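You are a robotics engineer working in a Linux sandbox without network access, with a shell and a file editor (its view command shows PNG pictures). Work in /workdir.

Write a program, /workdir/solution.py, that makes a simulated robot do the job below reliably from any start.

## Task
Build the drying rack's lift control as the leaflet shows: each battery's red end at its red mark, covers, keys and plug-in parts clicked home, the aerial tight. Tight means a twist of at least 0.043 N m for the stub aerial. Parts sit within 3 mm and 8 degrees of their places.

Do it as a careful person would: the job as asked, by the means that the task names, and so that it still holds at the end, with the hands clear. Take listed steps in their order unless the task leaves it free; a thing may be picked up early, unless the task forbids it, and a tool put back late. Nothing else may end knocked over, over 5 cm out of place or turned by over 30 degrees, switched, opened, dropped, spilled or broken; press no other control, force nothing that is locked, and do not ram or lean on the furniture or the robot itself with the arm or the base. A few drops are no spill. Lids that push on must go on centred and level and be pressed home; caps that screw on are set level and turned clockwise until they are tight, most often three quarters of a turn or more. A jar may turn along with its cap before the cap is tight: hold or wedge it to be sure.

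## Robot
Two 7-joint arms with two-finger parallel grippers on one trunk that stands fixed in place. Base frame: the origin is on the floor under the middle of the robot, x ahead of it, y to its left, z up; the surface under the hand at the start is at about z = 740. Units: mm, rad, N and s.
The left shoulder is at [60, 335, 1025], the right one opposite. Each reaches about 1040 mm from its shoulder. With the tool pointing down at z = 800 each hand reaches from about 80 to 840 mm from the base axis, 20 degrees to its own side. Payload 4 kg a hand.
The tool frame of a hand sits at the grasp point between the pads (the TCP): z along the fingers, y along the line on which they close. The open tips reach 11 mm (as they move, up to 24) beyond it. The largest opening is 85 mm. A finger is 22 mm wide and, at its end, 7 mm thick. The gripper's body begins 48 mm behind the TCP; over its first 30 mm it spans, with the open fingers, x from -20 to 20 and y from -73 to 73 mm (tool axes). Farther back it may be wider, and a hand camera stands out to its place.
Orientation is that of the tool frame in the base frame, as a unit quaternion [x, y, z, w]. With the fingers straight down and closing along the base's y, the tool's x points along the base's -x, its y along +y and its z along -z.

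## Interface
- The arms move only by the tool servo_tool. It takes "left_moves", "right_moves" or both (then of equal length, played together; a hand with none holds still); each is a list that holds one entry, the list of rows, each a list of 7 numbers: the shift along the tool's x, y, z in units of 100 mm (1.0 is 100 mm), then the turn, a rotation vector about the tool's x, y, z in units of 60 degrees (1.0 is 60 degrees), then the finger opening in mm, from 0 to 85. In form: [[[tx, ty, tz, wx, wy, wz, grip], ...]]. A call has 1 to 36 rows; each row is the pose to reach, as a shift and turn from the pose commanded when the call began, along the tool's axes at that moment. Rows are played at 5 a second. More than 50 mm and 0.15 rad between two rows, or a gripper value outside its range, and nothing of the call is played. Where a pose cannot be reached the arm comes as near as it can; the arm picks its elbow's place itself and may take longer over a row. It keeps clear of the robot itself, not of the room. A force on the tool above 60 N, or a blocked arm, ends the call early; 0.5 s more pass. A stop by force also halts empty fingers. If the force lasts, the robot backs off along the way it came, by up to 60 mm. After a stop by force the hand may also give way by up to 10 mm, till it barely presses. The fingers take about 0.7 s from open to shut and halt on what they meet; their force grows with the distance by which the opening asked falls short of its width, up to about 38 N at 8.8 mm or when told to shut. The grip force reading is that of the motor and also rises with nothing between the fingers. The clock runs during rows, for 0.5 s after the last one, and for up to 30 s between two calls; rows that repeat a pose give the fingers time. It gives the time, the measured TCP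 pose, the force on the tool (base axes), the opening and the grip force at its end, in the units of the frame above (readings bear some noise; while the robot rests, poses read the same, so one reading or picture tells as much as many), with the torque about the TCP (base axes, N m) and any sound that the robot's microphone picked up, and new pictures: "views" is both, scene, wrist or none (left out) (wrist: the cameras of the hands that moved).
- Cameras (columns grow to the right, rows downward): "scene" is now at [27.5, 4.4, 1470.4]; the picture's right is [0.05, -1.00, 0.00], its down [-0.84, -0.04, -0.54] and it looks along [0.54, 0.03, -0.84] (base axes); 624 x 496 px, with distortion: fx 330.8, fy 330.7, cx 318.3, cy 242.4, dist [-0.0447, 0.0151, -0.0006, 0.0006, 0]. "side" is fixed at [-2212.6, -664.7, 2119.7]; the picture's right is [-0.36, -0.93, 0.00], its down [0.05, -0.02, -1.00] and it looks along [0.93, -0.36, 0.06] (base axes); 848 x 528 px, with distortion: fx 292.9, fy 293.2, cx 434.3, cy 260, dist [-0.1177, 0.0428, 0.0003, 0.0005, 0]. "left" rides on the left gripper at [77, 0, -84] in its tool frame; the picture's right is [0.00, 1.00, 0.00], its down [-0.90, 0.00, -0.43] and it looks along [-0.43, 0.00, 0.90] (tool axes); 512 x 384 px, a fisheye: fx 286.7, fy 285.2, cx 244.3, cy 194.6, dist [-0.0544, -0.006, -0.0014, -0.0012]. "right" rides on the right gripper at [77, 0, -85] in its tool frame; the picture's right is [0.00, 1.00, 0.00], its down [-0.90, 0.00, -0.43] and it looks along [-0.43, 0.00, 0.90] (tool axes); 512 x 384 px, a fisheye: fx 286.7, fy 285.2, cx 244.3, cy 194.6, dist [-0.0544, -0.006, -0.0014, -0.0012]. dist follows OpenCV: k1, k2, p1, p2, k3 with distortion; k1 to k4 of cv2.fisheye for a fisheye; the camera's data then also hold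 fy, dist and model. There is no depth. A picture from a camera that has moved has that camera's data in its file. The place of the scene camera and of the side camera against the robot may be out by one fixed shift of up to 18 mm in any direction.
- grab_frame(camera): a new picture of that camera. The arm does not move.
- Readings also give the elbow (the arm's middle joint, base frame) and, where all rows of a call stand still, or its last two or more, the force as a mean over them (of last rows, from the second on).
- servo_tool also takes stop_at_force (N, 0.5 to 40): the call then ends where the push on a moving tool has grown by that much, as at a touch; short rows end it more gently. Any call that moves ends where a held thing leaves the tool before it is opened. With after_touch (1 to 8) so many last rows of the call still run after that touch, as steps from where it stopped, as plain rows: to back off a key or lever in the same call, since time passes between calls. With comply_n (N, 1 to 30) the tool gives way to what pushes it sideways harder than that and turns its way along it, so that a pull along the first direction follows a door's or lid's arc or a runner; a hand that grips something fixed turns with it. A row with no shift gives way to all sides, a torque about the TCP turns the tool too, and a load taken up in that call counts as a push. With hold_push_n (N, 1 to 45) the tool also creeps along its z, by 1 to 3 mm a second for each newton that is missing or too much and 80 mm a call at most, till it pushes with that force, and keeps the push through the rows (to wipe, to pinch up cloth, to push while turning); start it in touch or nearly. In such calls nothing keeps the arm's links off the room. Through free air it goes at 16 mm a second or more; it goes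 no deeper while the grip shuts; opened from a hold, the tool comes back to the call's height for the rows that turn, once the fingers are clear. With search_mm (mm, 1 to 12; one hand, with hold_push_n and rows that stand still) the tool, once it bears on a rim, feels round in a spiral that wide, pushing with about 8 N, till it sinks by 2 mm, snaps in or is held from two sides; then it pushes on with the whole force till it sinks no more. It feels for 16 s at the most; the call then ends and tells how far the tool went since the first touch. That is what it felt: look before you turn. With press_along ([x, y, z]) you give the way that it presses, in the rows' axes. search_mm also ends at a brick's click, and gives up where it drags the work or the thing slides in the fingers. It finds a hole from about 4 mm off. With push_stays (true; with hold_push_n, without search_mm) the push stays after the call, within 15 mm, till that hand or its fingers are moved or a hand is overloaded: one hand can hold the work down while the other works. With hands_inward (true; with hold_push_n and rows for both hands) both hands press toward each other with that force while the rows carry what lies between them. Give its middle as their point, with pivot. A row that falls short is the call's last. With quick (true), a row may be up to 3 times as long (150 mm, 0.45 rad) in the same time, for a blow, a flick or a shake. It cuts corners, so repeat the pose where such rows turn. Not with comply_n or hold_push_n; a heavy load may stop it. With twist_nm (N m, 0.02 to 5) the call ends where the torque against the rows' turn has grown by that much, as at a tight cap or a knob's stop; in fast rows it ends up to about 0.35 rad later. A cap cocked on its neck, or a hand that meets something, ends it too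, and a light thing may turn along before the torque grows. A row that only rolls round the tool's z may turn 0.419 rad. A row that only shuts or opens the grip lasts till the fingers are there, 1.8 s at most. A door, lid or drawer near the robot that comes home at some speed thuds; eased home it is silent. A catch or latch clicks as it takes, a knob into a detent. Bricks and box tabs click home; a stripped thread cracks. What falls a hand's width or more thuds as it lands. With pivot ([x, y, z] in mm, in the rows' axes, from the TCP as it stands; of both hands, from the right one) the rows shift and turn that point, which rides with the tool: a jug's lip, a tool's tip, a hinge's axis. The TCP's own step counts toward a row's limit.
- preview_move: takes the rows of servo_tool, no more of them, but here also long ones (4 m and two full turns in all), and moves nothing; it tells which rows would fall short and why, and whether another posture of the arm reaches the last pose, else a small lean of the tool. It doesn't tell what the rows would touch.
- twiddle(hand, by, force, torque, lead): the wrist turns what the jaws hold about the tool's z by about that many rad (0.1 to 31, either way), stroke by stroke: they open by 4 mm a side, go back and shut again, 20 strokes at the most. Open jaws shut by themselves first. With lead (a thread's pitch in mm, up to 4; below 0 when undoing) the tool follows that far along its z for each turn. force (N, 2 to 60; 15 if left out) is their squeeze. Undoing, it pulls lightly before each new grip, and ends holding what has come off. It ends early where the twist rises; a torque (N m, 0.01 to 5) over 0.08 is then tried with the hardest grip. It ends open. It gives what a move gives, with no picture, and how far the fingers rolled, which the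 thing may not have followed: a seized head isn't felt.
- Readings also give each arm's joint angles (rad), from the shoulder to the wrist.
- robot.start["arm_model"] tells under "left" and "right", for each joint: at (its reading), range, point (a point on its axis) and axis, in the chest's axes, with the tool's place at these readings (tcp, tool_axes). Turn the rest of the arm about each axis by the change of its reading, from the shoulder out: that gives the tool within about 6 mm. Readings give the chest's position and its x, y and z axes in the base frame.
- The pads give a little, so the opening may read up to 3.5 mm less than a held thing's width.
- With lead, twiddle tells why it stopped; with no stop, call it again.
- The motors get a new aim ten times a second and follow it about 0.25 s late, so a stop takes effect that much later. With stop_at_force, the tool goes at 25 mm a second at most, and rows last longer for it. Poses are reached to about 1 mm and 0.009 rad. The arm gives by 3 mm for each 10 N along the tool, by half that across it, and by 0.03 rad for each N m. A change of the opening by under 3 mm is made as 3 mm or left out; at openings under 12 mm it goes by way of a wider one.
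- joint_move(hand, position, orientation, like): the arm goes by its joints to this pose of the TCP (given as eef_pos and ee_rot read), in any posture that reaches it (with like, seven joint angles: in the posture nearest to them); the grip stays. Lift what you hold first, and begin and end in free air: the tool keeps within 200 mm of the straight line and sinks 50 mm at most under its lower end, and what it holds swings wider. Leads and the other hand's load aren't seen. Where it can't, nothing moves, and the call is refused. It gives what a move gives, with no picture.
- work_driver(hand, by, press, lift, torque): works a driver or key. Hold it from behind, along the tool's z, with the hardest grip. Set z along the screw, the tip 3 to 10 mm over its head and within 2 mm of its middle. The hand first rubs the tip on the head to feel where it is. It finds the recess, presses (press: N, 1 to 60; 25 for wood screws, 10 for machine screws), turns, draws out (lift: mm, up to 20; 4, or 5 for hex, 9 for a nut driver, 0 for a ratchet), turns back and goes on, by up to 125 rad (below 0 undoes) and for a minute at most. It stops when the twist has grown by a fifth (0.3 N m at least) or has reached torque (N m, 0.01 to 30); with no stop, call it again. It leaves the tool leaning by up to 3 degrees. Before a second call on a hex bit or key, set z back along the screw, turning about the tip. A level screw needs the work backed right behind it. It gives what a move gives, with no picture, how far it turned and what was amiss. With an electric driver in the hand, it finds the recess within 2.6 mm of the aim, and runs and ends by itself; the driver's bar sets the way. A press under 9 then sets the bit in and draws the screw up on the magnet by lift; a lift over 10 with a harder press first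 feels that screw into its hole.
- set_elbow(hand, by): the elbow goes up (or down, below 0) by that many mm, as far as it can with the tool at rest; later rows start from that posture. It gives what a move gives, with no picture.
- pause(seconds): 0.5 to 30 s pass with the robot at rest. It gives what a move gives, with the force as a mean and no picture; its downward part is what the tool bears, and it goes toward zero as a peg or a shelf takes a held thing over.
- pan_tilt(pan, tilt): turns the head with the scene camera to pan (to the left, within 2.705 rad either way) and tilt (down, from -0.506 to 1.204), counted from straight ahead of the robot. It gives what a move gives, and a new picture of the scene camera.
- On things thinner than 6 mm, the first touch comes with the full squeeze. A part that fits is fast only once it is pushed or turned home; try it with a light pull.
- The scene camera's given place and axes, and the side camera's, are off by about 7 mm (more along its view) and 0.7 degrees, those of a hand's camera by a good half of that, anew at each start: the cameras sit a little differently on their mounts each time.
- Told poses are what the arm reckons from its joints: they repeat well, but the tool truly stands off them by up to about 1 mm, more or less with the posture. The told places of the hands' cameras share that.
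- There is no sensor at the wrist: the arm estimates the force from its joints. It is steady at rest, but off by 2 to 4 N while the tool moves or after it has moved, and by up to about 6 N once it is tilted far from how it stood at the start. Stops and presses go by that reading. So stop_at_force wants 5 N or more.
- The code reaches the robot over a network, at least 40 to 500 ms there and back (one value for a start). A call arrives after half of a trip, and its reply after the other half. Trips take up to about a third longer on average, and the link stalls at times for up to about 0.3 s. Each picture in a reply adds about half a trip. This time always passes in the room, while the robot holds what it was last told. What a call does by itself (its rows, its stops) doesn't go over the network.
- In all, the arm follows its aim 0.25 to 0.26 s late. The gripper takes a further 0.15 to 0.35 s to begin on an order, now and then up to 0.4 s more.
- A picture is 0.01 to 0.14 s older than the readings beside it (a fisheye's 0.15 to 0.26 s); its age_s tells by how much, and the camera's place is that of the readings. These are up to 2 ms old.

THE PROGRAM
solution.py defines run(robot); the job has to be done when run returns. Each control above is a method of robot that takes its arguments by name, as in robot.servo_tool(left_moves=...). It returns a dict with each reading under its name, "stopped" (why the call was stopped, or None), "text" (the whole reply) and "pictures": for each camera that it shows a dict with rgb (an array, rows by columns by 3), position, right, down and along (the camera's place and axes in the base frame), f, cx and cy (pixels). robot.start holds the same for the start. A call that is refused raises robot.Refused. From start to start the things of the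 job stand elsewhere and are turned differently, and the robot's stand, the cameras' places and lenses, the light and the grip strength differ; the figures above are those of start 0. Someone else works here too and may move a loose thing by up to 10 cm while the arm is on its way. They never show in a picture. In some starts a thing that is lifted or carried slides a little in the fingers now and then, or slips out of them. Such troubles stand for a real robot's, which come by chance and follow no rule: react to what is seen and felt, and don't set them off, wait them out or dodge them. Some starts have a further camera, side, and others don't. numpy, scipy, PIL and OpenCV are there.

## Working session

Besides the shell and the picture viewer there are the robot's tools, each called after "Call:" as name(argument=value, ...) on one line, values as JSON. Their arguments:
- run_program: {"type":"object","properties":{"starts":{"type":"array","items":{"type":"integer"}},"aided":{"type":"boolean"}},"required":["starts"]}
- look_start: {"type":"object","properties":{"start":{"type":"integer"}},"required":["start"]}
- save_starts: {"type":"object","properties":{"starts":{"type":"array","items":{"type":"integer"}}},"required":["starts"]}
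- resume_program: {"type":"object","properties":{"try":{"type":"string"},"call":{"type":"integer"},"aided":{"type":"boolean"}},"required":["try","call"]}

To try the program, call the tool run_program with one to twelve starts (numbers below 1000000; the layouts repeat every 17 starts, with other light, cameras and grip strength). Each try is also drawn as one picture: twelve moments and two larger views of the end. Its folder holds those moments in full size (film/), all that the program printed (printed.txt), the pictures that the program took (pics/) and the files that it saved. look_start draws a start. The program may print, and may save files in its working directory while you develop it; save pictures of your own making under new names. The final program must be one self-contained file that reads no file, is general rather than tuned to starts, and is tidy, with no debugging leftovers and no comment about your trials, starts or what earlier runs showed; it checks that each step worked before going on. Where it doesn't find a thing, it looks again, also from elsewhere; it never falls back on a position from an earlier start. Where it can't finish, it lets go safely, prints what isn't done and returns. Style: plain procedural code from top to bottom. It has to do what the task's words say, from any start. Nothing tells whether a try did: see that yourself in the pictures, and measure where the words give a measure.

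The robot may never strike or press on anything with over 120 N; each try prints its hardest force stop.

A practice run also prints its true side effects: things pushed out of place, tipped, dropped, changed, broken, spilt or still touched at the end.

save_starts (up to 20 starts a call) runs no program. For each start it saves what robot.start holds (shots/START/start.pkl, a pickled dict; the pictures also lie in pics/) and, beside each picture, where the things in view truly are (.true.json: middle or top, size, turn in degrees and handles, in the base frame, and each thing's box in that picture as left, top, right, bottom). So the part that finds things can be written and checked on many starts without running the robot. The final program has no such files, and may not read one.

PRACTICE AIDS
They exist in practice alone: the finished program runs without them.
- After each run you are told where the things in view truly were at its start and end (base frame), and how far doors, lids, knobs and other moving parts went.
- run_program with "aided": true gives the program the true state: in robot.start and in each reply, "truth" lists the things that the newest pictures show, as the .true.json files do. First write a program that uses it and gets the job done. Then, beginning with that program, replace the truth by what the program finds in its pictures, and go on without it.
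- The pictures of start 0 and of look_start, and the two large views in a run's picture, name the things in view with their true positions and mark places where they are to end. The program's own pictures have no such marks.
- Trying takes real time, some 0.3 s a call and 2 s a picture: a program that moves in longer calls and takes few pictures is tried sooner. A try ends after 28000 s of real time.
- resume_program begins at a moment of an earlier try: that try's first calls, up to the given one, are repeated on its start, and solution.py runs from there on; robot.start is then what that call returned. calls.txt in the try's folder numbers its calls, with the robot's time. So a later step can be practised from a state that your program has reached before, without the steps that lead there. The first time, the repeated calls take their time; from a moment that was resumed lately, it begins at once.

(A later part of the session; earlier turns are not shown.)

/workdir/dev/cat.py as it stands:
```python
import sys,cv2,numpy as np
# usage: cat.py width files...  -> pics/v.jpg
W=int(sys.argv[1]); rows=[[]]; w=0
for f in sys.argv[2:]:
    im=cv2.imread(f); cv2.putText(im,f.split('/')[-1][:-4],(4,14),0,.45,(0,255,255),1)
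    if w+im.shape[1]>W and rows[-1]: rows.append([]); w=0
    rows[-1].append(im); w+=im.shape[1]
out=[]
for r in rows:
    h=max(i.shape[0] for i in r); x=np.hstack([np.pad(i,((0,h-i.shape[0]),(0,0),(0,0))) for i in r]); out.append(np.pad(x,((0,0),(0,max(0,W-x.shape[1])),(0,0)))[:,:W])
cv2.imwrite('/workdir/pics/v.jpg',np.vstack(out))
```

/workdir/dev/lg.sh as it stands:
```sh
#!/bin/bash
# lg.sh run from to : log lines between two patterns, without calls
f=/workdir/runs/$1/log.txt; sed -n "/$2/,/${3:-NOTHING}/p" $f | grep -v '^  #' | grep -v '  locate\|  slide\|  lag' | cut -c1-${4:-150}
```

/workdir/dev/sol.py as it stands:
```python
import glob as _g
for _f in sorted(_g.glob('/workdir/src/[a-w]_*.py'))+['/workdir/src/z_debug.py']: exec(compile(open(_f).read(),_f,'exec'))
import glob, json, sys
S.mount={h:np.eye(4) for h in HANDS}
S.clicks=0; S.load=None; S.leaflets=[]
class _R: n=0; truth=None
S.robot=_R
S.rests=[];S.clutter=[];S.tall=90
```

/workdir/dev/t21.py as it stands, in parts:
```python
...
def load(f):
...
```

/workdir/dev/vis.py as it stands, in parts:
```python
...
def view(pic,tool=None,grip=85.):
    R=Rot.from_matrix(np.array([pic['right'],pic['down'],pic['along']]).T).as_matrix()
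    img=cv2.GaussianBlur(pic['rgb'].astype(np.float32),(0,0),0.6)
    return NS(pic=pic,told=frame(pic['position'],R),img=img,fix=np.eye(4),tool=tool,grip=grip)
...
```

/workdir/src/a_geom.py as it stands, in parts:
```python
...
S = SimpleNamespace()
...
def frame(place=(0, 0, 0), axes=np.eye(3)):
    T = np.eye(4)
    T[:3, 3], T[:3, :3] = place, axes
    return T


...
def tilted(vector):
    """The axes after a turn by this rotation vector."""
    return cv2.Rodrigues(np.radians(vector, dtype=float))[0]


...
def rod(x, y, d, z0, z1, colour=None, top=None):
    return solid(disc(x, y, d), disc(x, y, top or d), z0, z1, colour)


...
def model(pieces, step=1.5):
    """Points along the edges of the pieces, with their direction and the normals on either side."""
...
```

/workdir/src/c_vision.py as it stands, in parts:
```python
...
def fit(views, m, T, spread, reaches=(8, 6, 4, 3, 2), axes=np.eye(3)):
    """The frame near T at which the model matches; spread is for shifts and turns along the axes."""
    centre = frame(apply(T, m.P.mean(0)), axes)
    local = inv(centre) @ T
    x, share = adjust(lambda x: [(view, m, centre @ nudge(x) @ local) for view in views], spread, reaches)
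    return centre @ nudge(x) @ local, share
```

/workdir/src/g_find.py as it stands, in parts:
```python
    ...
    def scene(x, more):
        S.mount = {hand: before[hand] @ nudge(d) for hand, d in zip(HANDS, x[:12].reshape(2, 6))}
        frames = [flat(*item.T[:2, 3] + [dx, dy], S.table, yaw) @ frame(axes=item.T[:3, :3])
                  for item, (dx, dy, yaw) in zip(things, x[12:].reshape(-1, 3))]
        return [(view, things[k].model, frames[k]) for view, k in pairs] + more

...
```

View /workdir/pics/v.jpg

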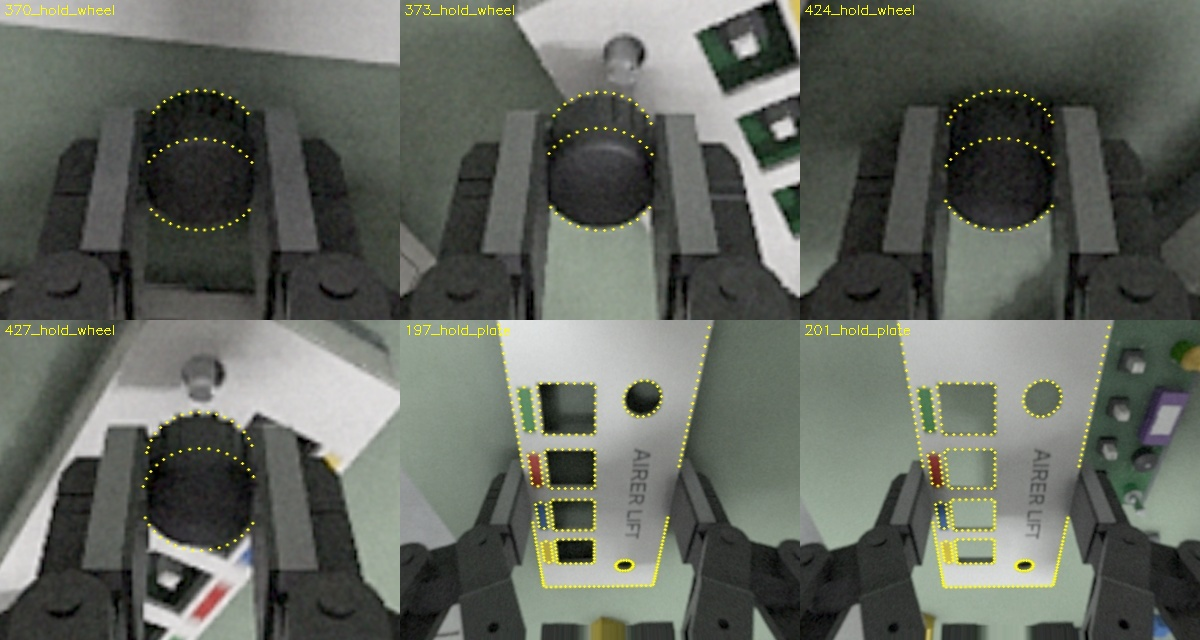

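```bash
cd /workdir/dev; export OMP_NUM_THREADS=1 OPENBLAS_NUM_THREADS=1; sed -n 1,14p t21.py; for s in 1 3; do ./lg.sh 029_start$s "STEP plate" "STEP aerial" | grep -v "slide\|lag" | cut -c1-150 | head -24; done
```

```text
from sol import *
import os
def load(f):
    d=pickle.load(open(f,'rb')); S.mount=d['mount']; S.tint=d['tint']; S.table=d['table']; S.robot.truth=d['truth']
    st=pickle.load(open(os.path.dirname(f)+'/state00.pkl','rb')); S.desk=st['desk']
    views=unpack(d['views'])
    for v,s in zip(views,d['screens']): v.screens=s
    item=thing(d['kind'],d['before'])
    if d['kind']=='shell':
        for kind,y in d['taken']:
            item.pieces=item.pieces+placed(PARTS[kind].pieces,next(s for s in PARTS[kind].seats if s[1,3]==y))
        item.model=model(item.pieces,2.5)
    return d,views,item
if __name__=='__main__':
STEP plate 187
  inspect plate 0.63 shift [0.06 0.13 0.07] turn [-0.   -0.    0.15] z 0.1 ERR [ 0.6  1.2 -0.5] tilt 0
plate right True 7.2 [ 527.65 -125.75  764.89] lean 0 call 191
  relocate plate 0.68 shift [ 0.02 -0.26  0.06] turn [-0.   -0.   -0.04] z 0.1 ERR [ 0.7  1.  -0.5] tilt 0
  hold plate 0.70 shift [-0.5  -0.11 -0.03] turn [-0.07 -0.61  0.09] z 0.1 ERR [ 0.8  0.2 -0.4] tilt 0
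  hold plate 0.66 shift [-0.18  0.16 -0.03] turn [-0.02 -0.11  0.06] z 56.4 ERR [ 0.2  0.2 -0.2] tilt 0
  hold plate 0.70 shift [-0.19 -0.33 -0.03] turn [-0.02  0.11 -0.01] z 42.1 ERR [0.8 0.4 0.5] tilt 0
  relocate shell 0.35 shift [ 0.53 -0.82  0.03] turn [ 0.   -0.   -0.34] z -0.1 ERR [1.4 1.6 0. ] tilt 0
  engage plate [0. 0.] [ 0.29  0.26 14.33] 0
  engage plate [-0.25 -0.25] [-0.41  0.56 10.93] 0
  engage plate [-0.25 -0.5 ] [-1.31  0.56 10.53] 0
  engage plate [ 0.  -0.5] [-1.41  0.96 10.43] 0
  hold plate 0.63 shift [ 1.1  -0.07 -0.01] turn [ 0.46  5.23 -0.46] z 57.5 ERR [ 0.3  0.1 -0.2] tilt 6
TROUBLE the plate slid in the fingers
  inspect plate 0.63 shift [-0.05  0.15  0.06] turn [ 0.   -0.    0.04] z 0.0 ERR [ 1.1  0.8 -0.5] tilt 0
plate right True 7.1 [ 529.11 -126.18  764.88] lean 0 call 262
  relocate plate 0.66 shift [-0.35 -0.33  0.05] turn [-0.   -0.   -0.02] z 0.1 ERR [ 0.8  0.5 -0.5] tilt 0
  hold plate 0.68 shift [-0.23 -0.07 -0.02] turn [ 0.07 -0.43 -0.01] z 0.1 ERR [ 0.7  0.2 -0.5] tilt 0
  hold plate 0.67 shift [-0.03 -0.34 -0.03] turn [-0.13 -0.1   0.04] z 56.8 ERR [0.6 0.1 0.2] tilt 0
  hold plate 0.69 shift [ 0.05  0.11 -0.02] turn [ 0.03 -0.04  0.02] z 41.5 ERR [-0.2  0.6 -0.1] tilt 0
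  relocate shell 0.36 shift [0.41 0.76 0.02] turn [ 0.   -0.    0.19] z 0.1 ERR [0.8 2.4 0.3] tilt 0
  engage plate [0. 0.] [1.07 0.28 1.77] 0
  press plate [1.17 0.48 1.47] 0
  follow shell 0.61 shift [1.05 0.77 0.01] turn [0.   0.   0.16] z 0.1 ERR [-0.1  1.1  0.3] tilt 0
STEP plate 269
  inspect plate 0.68 shift [ 0.43 -0.28  0.03] turn [ 0.   -0.    0.08] z 0.0 ERR [-0.  -0.2 -0.6] tilt 0
plate right True 6.6 [375.96 -86.2  764.77] lean 0 call 273
  relocate plate 0.62 shift [-0.27 -0.19  0.04] turn [-0.01 -0.   -0.19] z 0.1 ERR [-0.3 -0.4 -0.6] tilt 0
  hold plate 0.75 shift [-0.23 -0.35 -0.04] turn [-0.07 -0.56 -0.63] z 0.1 ERR [ 0.6 -1.2 -0.6] tilt 0
  hold plate 0.74 shift [ 0.38  0.18 -0.04] turn [-0.16 -0.13  0.01] z 57.6 ERR [ 0.3 -0.6 -0.1] tilt 1
  hold plate 0.77 shift [-0.3  -0.03 -0.03] turn [-0.01  0.01  0.01] z 42.3 ERR [-0.1 -0.6 -0.4] tilt 1
  relocate shell 0.37 shift [0.36 1.52 0.05] turn [ 0.   -0.   -0.28] z 0.2 ERR [1.  0.4 0.3] tilt 0
  engage plate [0. 0.] [1.46 0.22 9.99] 0
  engage plate [0. 0.] [ 1.16  0.52 10.09] 0
  engage plate [0. 0.] [1.96 0.02 9.59] 0
  engage plate [0. 0.] [ 0.46 -0.18  9.89] 0
  hold plate 0.76 shift [ 0.95  0.   -0.08] turn [-0.16  5.89  0.06] z 57.4 ERR [-0.3 -0.6 -0.3] tilt 6
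TROUBLE the plate slid in the fingers
  inspect plate 0.63 shift [ 0.05 -0.15  0.02] turn [0.   0.   0.12] z 0.0 ERR [ 0.4 -0.6 -0.7] tilt 0
plate right True 6.6 [375.36 -86.57 764.74] lean 0 call 334
  relocate plate 0.68 shift [ 0.03 -0.21  0.05] turn [-0.01 -0.   -0.16] z 0.1 ERR [ 0.4 -0.8 -0.6] tilt 0
  hold plate 0.70 shift [-0.15 -0.22 -0.04] turn [-0.1  -0.63 -0.32] z 0.1 ERR [-0.4 -1.2 -0.6] tilt 0
  hold plate 0.68 shift [ 0.13 -0.19 -0.03] turn [-0.09 -0.27 -0.06] z 56.7 ERR [-0.5 -1.3 -1. ] tilt 1
  hold plate 0.87 shift [ 0.19  0.41 -0.05] turn [-0.28  0.59  0.24] z 41.9 ERR [ 0.3 -0.6 -0.8] tilt 1
  relocate shell 0.41 shift [ 0.37 -0.82  0.05] turn [ 0.   -0.    0.01] z 0.1 ERR [ 0.7 -0.7  0.2] tilt 0
  engage plate [0. 0.] [ 0.42  0.95 10.07] 0
  engage plate [0. 0.] [ 0.62  0.25 10.37] 0
  engage plate [-0.25 -0.25] [ 1.32  0.55 10.07] 0
```

```bash
cd /workdir; awk '/STEP plate/{f=1} /STEP aerial/{f=0} f' runs/029_start3/log.txt | grep -A32 "relocate shell 0.37" | cut -c1-135; awk '/STEP plate/{f=1} /STEP aerial/{f=0} f' runs/029_start3/log.txt | grep "engage\|press\|thumb" | tail -8; grep -h "engage" runs/02[89]*/log.txt | awk '{print $2}' | sort | uniq -c | tr '\n' ' '
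```

```text
  relocate shell 0.37 shift [0.36 1.52 0.05] turn [ 0.   -0.   -0.28] z 0.2 ERR [1.  0.4 0.3] tilt 0
  #285 servo r 4  [520.4, -13.9, 791.5] F [-1.6, -2.1, 5.3] g 58.1 el [358, -207, 1295] q [ 0.4  0.9 -0.3  1.4  0.3  0.9  0.8]
  lag [0. 0. 0. 0. 0. 0.]
  #286 servo r 16 {'stop_at_force': 8} [520.5, -14.4, 785.7] F [-0.8, -1.7, 1.7] g 58.1 el [361, -204, 1291] q [ 0.4  0.9 -0.3  1.4  0.
  engage plate [0. 0.] [1.46 0.22 9.99] 0
  #287 servo r 1  [520.4, -14.6, 788.0] F [-0.4, -0.5, -0.9] g 58.1 el [359, -202, 1292] q [ 0.4  0.9 -0.3  1.4  0.3  0.9  0.8]
  #288 servo r 1  [520.4, -14.6, 788.2] F [-0.4, -0.5, -0.9] g 58.1 el [359, -202, 1292] q [ 0.4  0.9 -0.3  1.4  0.3  0.9  0.8]
  lag [-0.   -1.36 -0.5  -0.15  0.42 -0.02]
  #289 servo r 14 {'stop_at_force': 8} [520.2, -14.1, 785.8] F [-0.2, -0.6, 0.5] g 58.1 el [360, -204, 1291] q [ 0.4  0.9 -0.3  1.4  0.
  engage plate [0. 0.] [ 1.16  0.52 10.09] 0
  #290 servo r 1  [520.0, -14.6, 788.4] F [-0.2, -0.8, -0.6] g 58.1 el [360, -203, 1291] q [ 0.4  0.9 -0.3  1.4  0.3  0.9  0.8]
  #291 servo r 1  [520.8, -14.5, 788.6] F [-1.0, -0.4, -0.5] g 58.1 el [360, -204, 1291] q [ 0.4  0.9 -0.3  1.4  0.3  0.9  0.8]
  lag [-0.1  -1.76 -0.09 -0.39  0.18 -0.02]
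  #292 servo r 14 {'stop_at_force': 8} [521.0, -14.6, 785.3] F [-0.1, -0.5, 0.6] g 58.1 el [361, -204, 1291] q [ 0.4  0.9 -0.3  1.4  0.
  engage plate [0. 0.] [1.96 0.02 9.59] 0
  #293 servo r 1  [521.0, -13.5, 788.4] F [0.2, -0.8, -1.0] g 58.1 el [359, -201, 1291] q [ 0.4  0.9 -0.3  1.4  0.3  0.9  0.8]
  #294 servo r 1  [519.1, -14.8, 788.7] F [0.2, -0.8, -1.0] g 58.1 el [359, -203, 1292] q [ 0.4  0.9 -0.3  1.4  0.3  0.9  0.8]
  lag [ 0.18 -0.06 -0.01 -0.39  0.18 -0.02]
  #295 servo r 14 {'stop_at_force': 8} [519.5, -14.8, 785.6] F [-0.8, -0.9, 0.8] g 58.1 el [360, -204, 1291] q [ 0.4  0.9 -0.3  1.4  0.
  engage plate [0. 0.] [ 0.46 -0.18  9.89] 0
  #296 servo r 1  [518.6, -14.2, 788.3] F [0.4, -0.9, -0.5] g 58.1 el [359, -205, 1293] q [ 0.4  0.9 -0.3  1.4  0.3  0.9  0.8]
  #297 servo r 7  [444.2, -15.2, 822.8] F [0.4, -0.4, 0.3] g 58.1 el [312, -210, 1340] q [ 0.5  0.7 -0.3  1.6  0.3  0.8  0.7]
  #298 grab_frame {'camera': 'right'}
  slide [0.76, 0.29, 0.67, 0.45, 0.32, 0.23, 0.75]
  hold plate 0.76 shift [ 0.95  0.   -0.08] turn [-0.16  5.89  0.06] z 57.4 ERR [-0.3 -0.6 -0.3] tilt 6
TROUBLE the plate slid in the fingers
  #299 servo r 4  [444.3, -14.4, 869.9] F [0.0, -1.3, -0.9] g 58.1 el [294, -224, 1358] q [ 0.4  0.7 -0.4  1.6  0.3  1.   0.7]
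  #300 servo r 9  [375.4, -85.0, 796.6] F [-1.3, -0.3, 0.9] g 58.1 el [288, -221, 1361] q [ 0.5  0.6 -0.4  1.9  0.5  0.7  0.8]
  #301 servo r 2  [375.1, -85.8, 777.4] F [-0.6, 0.0, 1.8] g 58.1 el [297, -211, 1351] q [ 0.5  0.7 -0.3  2.   0.5  0.6  0.8]
  #302 servo r 11 {'stop_at_force': 8} [375.0, -84.7, 765.4] F [-1.0, -1.2, 1.9] g 58.1 el [301, -201, 1345] q [ 0.5  0.7 -0.3  2.   0.
  #303 servo r 4  [374.8, -85.5, 765.5] F [-0.6, -0.5, 1.9] g 68.0 el [303, -204, 1345] q [ 0.5  0.7 -0.3  2.   0.5  0.6  0.8]
  #304 servo r 7  [375.7, -85.4, 820.2] F [-0.3, -1.4, 0.0] g 68.0 el [276, -234, 1373] q [ 0.4  0.6 -0.4  1.9  0.4  0.7  0.8]
  #305 servo r 14  [516.2, 56.7, 909.7] F [-0.2, -1.3, 0.9] g 85.3 el [330, -227, 1331] q [ 0.4  0.8 -0.4  1.3  0.2  1.   0.8]
  engage plate [0. 0.] [ 1.16  0.52 10.09] 0
  engage plate [0. 0.] [1.96 0.02 9.59] 0
  engage plate [0. 0.] [ 0.46 -0.18  9.89] 0
  engage plate [0. 0.] [ 0.42  0.95 10.07] 0
  engage plate [0. 0.] [ 0.62  0.25 10.37] 0
  engage plate [-0.25 -0.25] [ 1.32  0.55 10.07] 0
  engage plate [-0.25 -0.25] [ 0.72 -0.05  4.87] 0
  press plate [ 0.62 -0.05 -0.43] 1
      9 aerial      46 battery       3 blue       7 board       9 buzzer       7 cover       4 green      20 plate      30 radio       6 red     155 wheel       4 yellow 
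```

```bash
cd /workdir; grep "#28[3-6] \|#289 " runs/029_start3/log.txt | cut -c1-20,130-600; grep -h "lag" runs/029_start[123]/log.txt | tr -d '[]' | awk '{s=sqrt($2*$2+$3*$3); r=sqrt($5*$5+$6*$6+$7*$7); printf "%.1f/%.1f ", s, r}'; echo; grep -h "engage" runs/029_start[123]/log.txt | tr -d '[]' | awk '{printf "%s %.1f,%.1f,%.0f | ", substr($2,1,3), $5-$3, $6-$4, $7}'
```

```text
  #283 servo r 7  [5
  #284 grab_frame {'
  #285 servo r 4  [5
  #286 servo r 16 {'.4  0.3  0.9  0.8] stopped in row 10 (right hand): the force on the tool changed by as much as was asked; the commanded pose now lies on the row's line, as far along as 
  #289 servo r 14 {'.4  0.3  0.9  0.8] stopped in row 6 (right hand): the force on the tool changed by as much as was asked; the commanded pose now lies on the row's line, as far along as t
1.4/0.6 0.4/0.4 0.8/0.5 0.6/0.5 0.8/0.4 1.2/0.4 0.0/0.0 2.3/0.3 0.0/0.0 1.1/0.5 1.7/0.4 2.4/0.4 0.5/0.3 0.6/0.2 0.1/0.3 0.5/0.4 0.7/0.1 0.8/0.4 0.7/0.3 0.7/0.1 1.4/0.3 0.1/0.4 0.7/0.4 0.4/0.4 0.9/0.2 0.0/0.0 1.0/0.2 1.7/0.5 0.9/0.2 0.4/0.2 0.6/0.2 0.4/0.3 0.7/0.3 0.8/0.5 0.2/0.2 0.0/0.4 0.1/0.2 0.2/0.2 0.5/0.5 0.7/0.1 1.0/0.3 0.0/0.0 1.4/0.4 1.8/0.4 0.2/0.4 0.0/0.0 0.6/0.5 0.6/0.7 1.3/1.1 1.2/0.3 0.9/0.3 0.7/0.4 0.5/0.2 0.2/0.4 1.0/0.2 1.6/0.2 
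bat 0.3,-1.1,-0 | bat -0.1,0.2,2 | boa 0.2,-0.3,-0 | buz 0.4,-0.2,1 | rad 0.1,-0.4,4 | rad -0.2,-1.2,5 | rad 0.3,-1.0,1 | cov -0.3,0.6,2 | pla 0.3,0.3,14 | pla -0.2,0.8,11 | pla -1.1,1.1,11 | pla -1.4,1.5,10 | pla 1.1,0.3,2 | aer 0.2,0.3,3 | whe 0.4,0.0,2 | gre 0.1,-0.4,1 | yel 0.4,0.4,1 | red 0.1,0.5,1 | blu 1.1,0.1,1 | bat -0.5,0.5,4 | bat 0.2,-0.2,3 | boa 0.0,0.4,-0 | buz 0.4,-0.6,2 | rad 0.6,-0.6,1 | cov 0.5,0.4,2 | pla 0.0,0.8,10 | pla -0.6,-0.2,10 | pla -1.1,0.1,6 | aer -0.4,0.1,3 | whe -0.2,0.1,6 | whe -0.2,0.3,2 | gre 0.4,0.5,0 | yel 0.1,0.1,1 | bat 0.5,-0.1,0 | bat 1.3,0.1,4 | boa 0.2,-0.3,1 | buz 0.4,-0.4,4 | buz 0.0,-0.4,1 | rad 0.3,-0.4,5 | rad 0.9,-0.0,1 | cov 1.1,0.8,1 | pla 1.5,0.2,10 | pla 1.2,0.5,10 | pla 2.0,0.0,10 | pla 0.5,-0.2,10 | pla 0.4,0.9,10 | pla 0.6,0.2,10 | pla 1.6,0.8,10 | pla 1.0,0.2,5 | aer 0.7,-0.0,6 | aer 0.3,0.3,6 | whe 1.0,-0.1,2 | gre 0.4,-0.8,1 | yel 0.4,-0.5,1 | red 0.6,-0.0,1 | blu -0.2,0.6,1 | 
```

```bash
cd /workdir; cat runs/02[6-9]*/log.txt | grep "^  #" | grep -v set_e | sed 's/.* q \[[^]]*\]//' | grep -v "grab_frame" | sed 's/[0-9]\+/N/g; s/left\|right/H/g' | cut -c1-200 | sort | uniq -c | sort -rn | head -20; grep -h "out of reach" runs/02[6-9]*/log.txt | grep -v set_e | cut -c1-75,125-260 | head -12
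```

```text
   3951 
    232  stopped in row N (H hand): the force on the tool changed by as much as was asked; the commanded pose now lies on the row's line, as far along as t
    210  stopped in row N (H hand): the force on the tool changed by as much as was asked; the commanded pose now lies on the row's line, as far along as th
     84  stopped in row N (H hand): the force on the tool changed by as much as was asked; the commanded pose now lies on the row's line, as far along as 
     38  fingers rolled: N.N strokes: N
     29  fingers rolled: N.N strokes: N stopped: the jaws are shut, and hold nothing
     24  heard: snap stopped in row N (H hand): the force on the tool changed by as much as was asked; the commanded pose now lies on the row's line, as far along as t
     17  heard: snap stopped in row N (H hand): the force on the tool changed by as much as was asked; the commanded pose now lies on the row's line, as far along as 
     14  fingers rolled: N.N strokes: N stopped: the twist at the wrist rose to the torque asked for
      9  heard: snap stopped in row N (H hand): the force on the tool changed by as much as was asked; the commanded pose now lies on the row's line, as far along as th
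      8  H hand out of reach, approached as far as the arm can: row N (row N: joint N, N at its end (N is at the shoulder); short by N.N mm and N.N rad)
      6  H hand out of reach, approached as far as the arm can: row N (row N: the arm would meet the other arm; short by N.N mm and N.N rad)
      3  stopped in row N (H hand): the held thing H the tool; the commanded pose is now the measured one
      2  H hand out of reach, approached as far as the arm can: row N (row N: the arm would meet the robot's body; short by N.N mm and N.N rad)
      1  the H upper arm leant on something, up to N N stopped in row N (H hand): the arm was blocked (upper arm on something outside); the commanded pose is now the measured one
      1  H hand out of reach, approached as far as the arm can: row N (row N: joint N, N at its end (N is at the shoulder); short by N.N mm and N.N rad
      1  H hand out of reach, approached as far as the arm can: row N (row N: joint N, N at its end (N is at the shoulder); short by N.N mm and N.N ra
  #330 servo r 16  [500.0, 15.5, 796.1] F [0.9, 1.1, -0.9] g 18.0 el [353,  right hand out of reach, approached as far as the arm can: row 13 (row 13: the arm would meet the other arm; short by 1.0 mm and 0.105 
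  #332 servo r 3  [500.0, 15.5, 796.2] F [1.0, 1.1, -0.8] g 18.0 el [353, -right hand out of reach, approached as far as the arm can: row 1 (row 1: the arm would meet the other arm; short by 8.0 mm and 0.035 rad
  #333 servo r 22 {'stop_at_force': 12} [500.0, 15.5, 796.2] F [0.9, 1.1, -  1.   1.3  1.9 -2.5] right hand out of reach, approached as far as the arm can: row 2 (row 2: the arm would meet the other arm; short b
  #387 servo r 25  [499.5, 15.6, 795.5] F [1.6, 2.7, 0.4] g 18.5 el [321, -right hand out of reach, approached as far as the arm can: row 22 (row 22: the arm would meet the other arm; short by 1.0 mm and 0.105 r
  #389 servo r 3  [499.5, 15.6, 795.6] F [1.5, 2.6, 0.4] g 18.5 el [321, -3ight hand out of reach, approached as far as the arm can: row 1 (row 1: the arm would meet the other arm; short by 8.0 mm and 0.035 rad)
  #390 servo r 22 {'stop_at_force': 12} [499.5, 15.6, 795.6] F [1.5, 2.6, 0 1.1 -2.  -1.7  0.5] right hand out of reach, approached as far as the arm can: row 3 (row 3: the arm would meet the other arm; short by
  #401 servo r 36  [365.4, 77.8, 912.0] F [0.8, 1.0, 0.4] g 85.2 el [116, - right hand out of reach, approached as far as the arm can: row 28 (row 28: joint 5, 7 at its end (1 is at the shoulder); short by 10.0 
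  #402 servo r 13  [366.6, 77.0, 912.3] F [1.4, 2.0, 0.5] g 85.2 el [116, - right hand out of reach, approached as far as the arm can: row 1 (row 1: joint 5, 7 at its end (1 is at the shoulder); short by 7.0 mm 
  #404 servo r 15  [367.2, 77.0, 912.5] F [0.8, 2.0, 0.5] g 85.2 el [111, - right hand out of reach, approached as far as the arm can: row 2 (row 2: joint 5, 7 at its end (1 is at the shoulder); short by 7.0 mm 
  #405 servo r 13  [368.4, 75.9, 912.2] F [0.5, 2.2, 0.3] g 85.2 el [112, - right hand out of reach, approached as far as the arm can: row 1 (row 1: joint 5, 7 at its end (1 is at the shoulder); short by 7.0 mm 
  #407 servo r 15  [368.3, 76.1, 913.5] F [0.8, 2.1, -0.4] g 85.2 el [107, ] right hand out of reach, approached as far as the arm can: row 2 (row 2: joint 5, 7 at its end (1 is at the shoulder); short by 8.0 mm
  #408 servo r 13  [369.3, 75.0, 913.3] F [0.0, 2.3, -0.7] g 85.2 el [108, ] right hand out of reach, approached as far as the arm can: row 1 (row 1: joint 5, 7 at its end (1 is at the shoulder); short by 8.0 mm
```

```bash
cd /workdir; awk '/STEP blue/{f=1} f' runs/029_start1/log.txt | grep -v "locate [a-z]* 0\|grab_frame" | grep -B7 "TROUBLE" | cut -c1-128 | head -34; python3 dev/cat.py 1200 $(ls runs/029_start1/6[7-9]*_blue.jpg runs/029_start1/7[0-2]*_blue.jpg| head -4)
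```

```text
blue right False 18.0 [797.31 -70.55 772.26] lean 14 call 676
  #677 servo r 13  [797.0, -72.1, 817.6] F [0.2, -0.9, -0.9] g 27.7 el [442, -215, 1159] q [ 0.3  1.2  0.   0.5 -0.1  1.2  0.4]
  #679 servo r 2  [796.9, -72.1, 793.7] F [1.3, -0.8, -1.4] g 27.7 el [445, -217, 1151] q [ 0.3  1.3 -0.   0.5 -0.1  1.2  0.4]
  #680 servo r 6 {'stop_at_force': 12} [797.0, -71.7, 772.1] F [-0.3, -0.9, -1.6] g 27.7 el [448, -216, 1142] q [ 0.3  1.3 -0.  
  #681 servo r 6  [797.1, -71.7, 772.6] F [-0.1, -1.0, -1.1] g 20.9 el [448, -216, 1142] q [ 0.3  1.3 -0.   0.5 -0.1  1.1  0.4]
  #682 servo r 4  [797.1, -71.7, 772.5] F [-0.2, -0.9, -1.5] g 28.1 el [448, -216, 1142] q [ 0.3  1.3 -0.   0.5 -0.1  1.1  0.4]
  #683 servo r 6  [797.2, -72.0, 817.7] F [0.8, -1.2, -2.2] g 28.1 el [443, -218, 1158] q [ 0.3  1.2 -0.   0.4 -0.1  1.2  0.4]
TROUBLE the fingers missed the blue
--
blue right False 10.9 [795.82 -71.46 776.76] lean 14 call 720
  #721 servo r 18  [795.3, -71.6, 821.6] F [0.8, -0.4, -0.7] g 27.7 el [443, -224, 1162] q [ 0.3  1.2 -0.1  0.5  0.   1.2  0.4]
  #723 servo r 2  [799.1, -72.9, 799.0] F [0.0, -1.4, -1.5] g 27.7 el [449, -225, 1145] q [ 0.3  1.3 -0.1  0.4  0.   1.2  0.4]
  #724 servo r 6 {'stop_at_force': 12} [798.7, -72.7, 776.7] F [0.4, -0.8, -1.6] g 27.7 el [451, -224, 1138] q [ 0.3  1.3 -0.1  
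  #725 servo r 6  [798.8, -72.8, 776.9] F [0.5, -1.0, -1.1] g 20.9 el [451, -224, 1138] q [ 0.3  1.3 -0.1  0.5  0.   1.2  0.4]
  #726 servo r 4  [798.8, -72.8, 777.0] F [0.4, -0.9, -1.6] g 27.7 el [451, -224, 1138] q [ 0.3  1.3 -0.1  0.5  0.   1.2  0.4]
  #727 servo r 6  [798.7, -72.9, 822.0] F [1.5, -0.6, -2.0] g 27.7 el [447, -225, 1153] q [ 0.3  1.3 -0.1  0.4  0.   1.2  0.4]
TROUBLE the fingers missed the blue
--
  #761 servo l 26  [340.9, 321.6, 869.9] F [-0.3, -0.8, 1.4] g 85.0 el [156, 317, 1434] q [ 0.2  0.2  0.2  2.3 -0.1  0.6  0.1]
  #762 servo r 25  [775.0, -108.7, 806.4] F [2.4, -0.8, -1.8] g 85.0 el [414, -253, 1239] q [ 0.2  1.  -0.3  1.1  0.6  0.7  0.9]
  #764 servo r 29  [770.0, -42.9, 812.6] F [0.4, -1.0, -1.9] g 85.0 el [435, -201, 1166] q [ 0.3  1.2 -0.   0.5 -0.1  1.2 -1.4]
  inspect blue 0.25 shift [ 0.41 -0.97  0.  ] turn [ 0.   -0.    0.23] z 0.0 ERR [-0.6  1.7  2.1] tilt 90
  dimple blue 0.12 0.01
blue right False 14.3 [796.77 -72.9  776.76] lean 14 call 765
  #766 servo r 18  [795.8, -73.2, 822.5] F [-0.1, -0.3, -1.5] g 28.4 el [446, -231, 1159] q [ 0.3  1.2 -0.2  0.4  0.1  1.2  0.3]
TROUBLE the blue is not where it was
--
  #801 servo l 26  [340.7, 321.2, 870.0] F [-1.5, 0.1, -0.1] g 85.0 el [157, 321, 1434] q [ 0.2  0.2  0.1  2.3 -0.1  0.6  0. ]
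  #802 servo r 25  [777.0, -111.1, 805.8] F [1.3, -0.9, -0.8] g 85.3 el [418, -260, 1236] q [ 0.2  1.1 -0.3  1.1  0.7  0.7  0.8]
  #804 servo r 29  [772.3, -45.3, 812.1] F [1.2, -0.8, -2.0] g 85.3 el [438, -205, 1160] q [ 0.3  1.2 -0.1  0.5 -0.   1.2 -1.4]
  inspect blue 0.26 shift [-1.23  1.65 -0.  ] turn [ 0.    0.   -1.88] z -0.0 ERR [-0.9  1.8  2.1] tilt 90
  dimple blue 0.12 -0.01
blue right False 14.4 [796.4  -72.73 776.76] lean 14 call 805
  #806 servo r 18  [796.4, -73.0, 821.9] F [0.8, 0.2, -1.0] g 28.1 el [448, -237, 1158] q [ 0.3  1.3 -0.3  0.5  0.2  1.2  0.3]
```

View /workdir/pics/v.jpg

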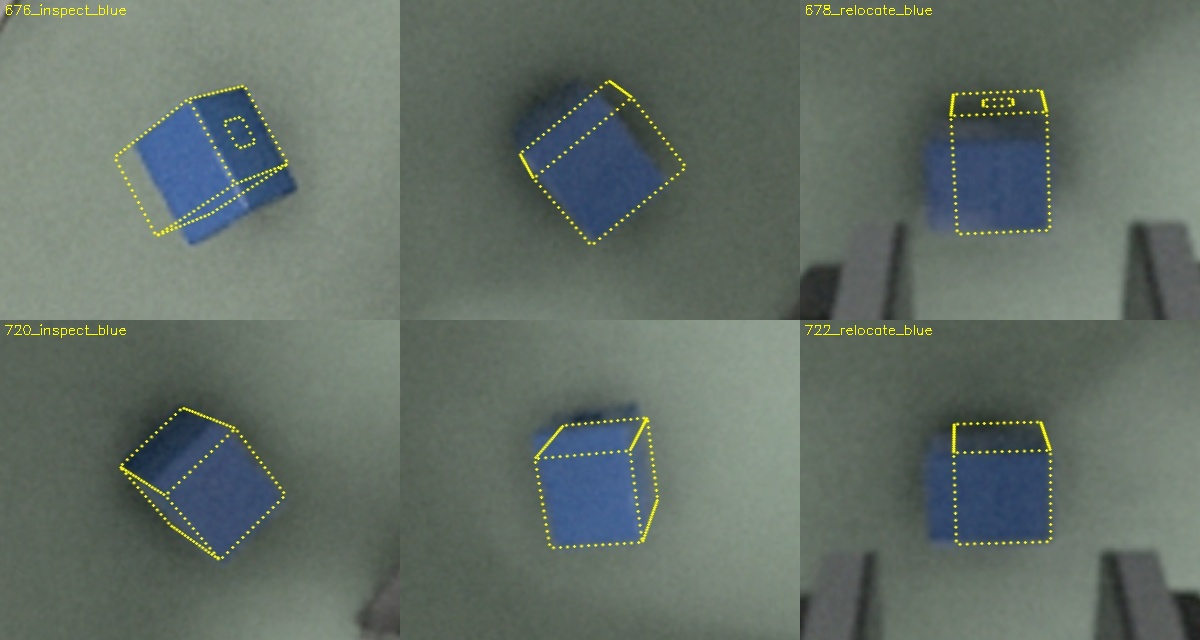

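```bash
cd /workdir/dev; export OMP_NUM_THREADS=1 OPENBLAS_NUM_THREADS=1; cat > t31.py <<'E'
from t21 import *
class R: n=0; truth=None
S.robot=R
fs=sorted(glob.glob('../runs/029*/*_hold_wheel.pkl'))[::2]+sorted(glob.glob('../runs/029*/*_hold_wheel.pkl'))[1::2]
data=[]
for f in fs:
    d,views,item=load(f); data.append((d,views))
for h,zc,top in [(14.4,0,0),(14.4,13.4,18),(14.4,12.9,17),(15,13.5,17),(15,13,16),(14,12.5,17),(14.6,12.6,17.6),(14.6,13.6,16),(15,14,17),(14,13,18),(15.4,13.4,17)]:
    m=model([rod(0,0,19.8,0,h,'black')] if not zc else [rod(0,0,19.8,0,zc,'black'),rod(0,0,19.8,zc,h,'black',top)],1.2)
    out=[]
    for d,views in data:
        S.mount=d['mount']; view=views[0]; r=[]
        for spin in (0,-8,8):
            st=d['before']@frame((0,0,7.2)); st=frame(st[:3,3],tilted(spin*view.tool[:3,1])@st[:3,:3])@frame((0,0,-7.2))
            r.append(fit([view],m,st,[1,.3,.03,.5,1,.5],(6,4,3,2),view.tool[:3,:3])[1])
        out.append((r[0],max(r[1:])/r[0]))
    out=np.array(out); print(h,zc,top,'share %.3f min %.2f ratio mean %.2f max %.2f'%(out[:,0].mean(),out[:,0].min(),out[:,1].mean(),out[:,1].max()))
E
python3 t31.py; python3 - <<'E'
import json,glob
for t in json.load(open(glob.glob('/workdir/shots/0/pics/*scene.true.json')[0])):
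    if 'wheel' in t['name']: print(t)
E
```

```text
14.4 0 0 share 0.393 min 0.32 ratio mean 1.25 max 1.75
14.4 13.4 18 share 0.481 min 0.32 ratio mean 0.96 max 1.10
14.4 12.9 17 share 0.446 min 0.25 ratio mean 0.94 max 1.14
15 13.5 17 share 0.454 min 0.27 ratio mean 0.94 max 1.12
15 13 16 share 0.417 min 0.25 ratio mean 1.02 max 1.15
14 12.5 17 share 0.426 min 0.25 ratio mean 0.95 max 1.10
14.6 12.6 17.6 share 0.404 min 0.30 ratio mean 1.01 max 1.18
14.6 13.6 16 share 0.367 min 0.23 ratio mean 1.03 max 1.19
15 14 17 share 0.408 min 0.28 ratio mean 1.06 max 1.31
14 13 18 share 0.475 min 0.31 ratio mean 0.97 max 1.17
15.4 13.4 17 share 0.418 min 0.26 ratio mean 1.04 max 1.27Traceback (most recent call last):
  File "<stdin>", line 3, in <module>
TypeError: string indices must be integers, not 'str'
```

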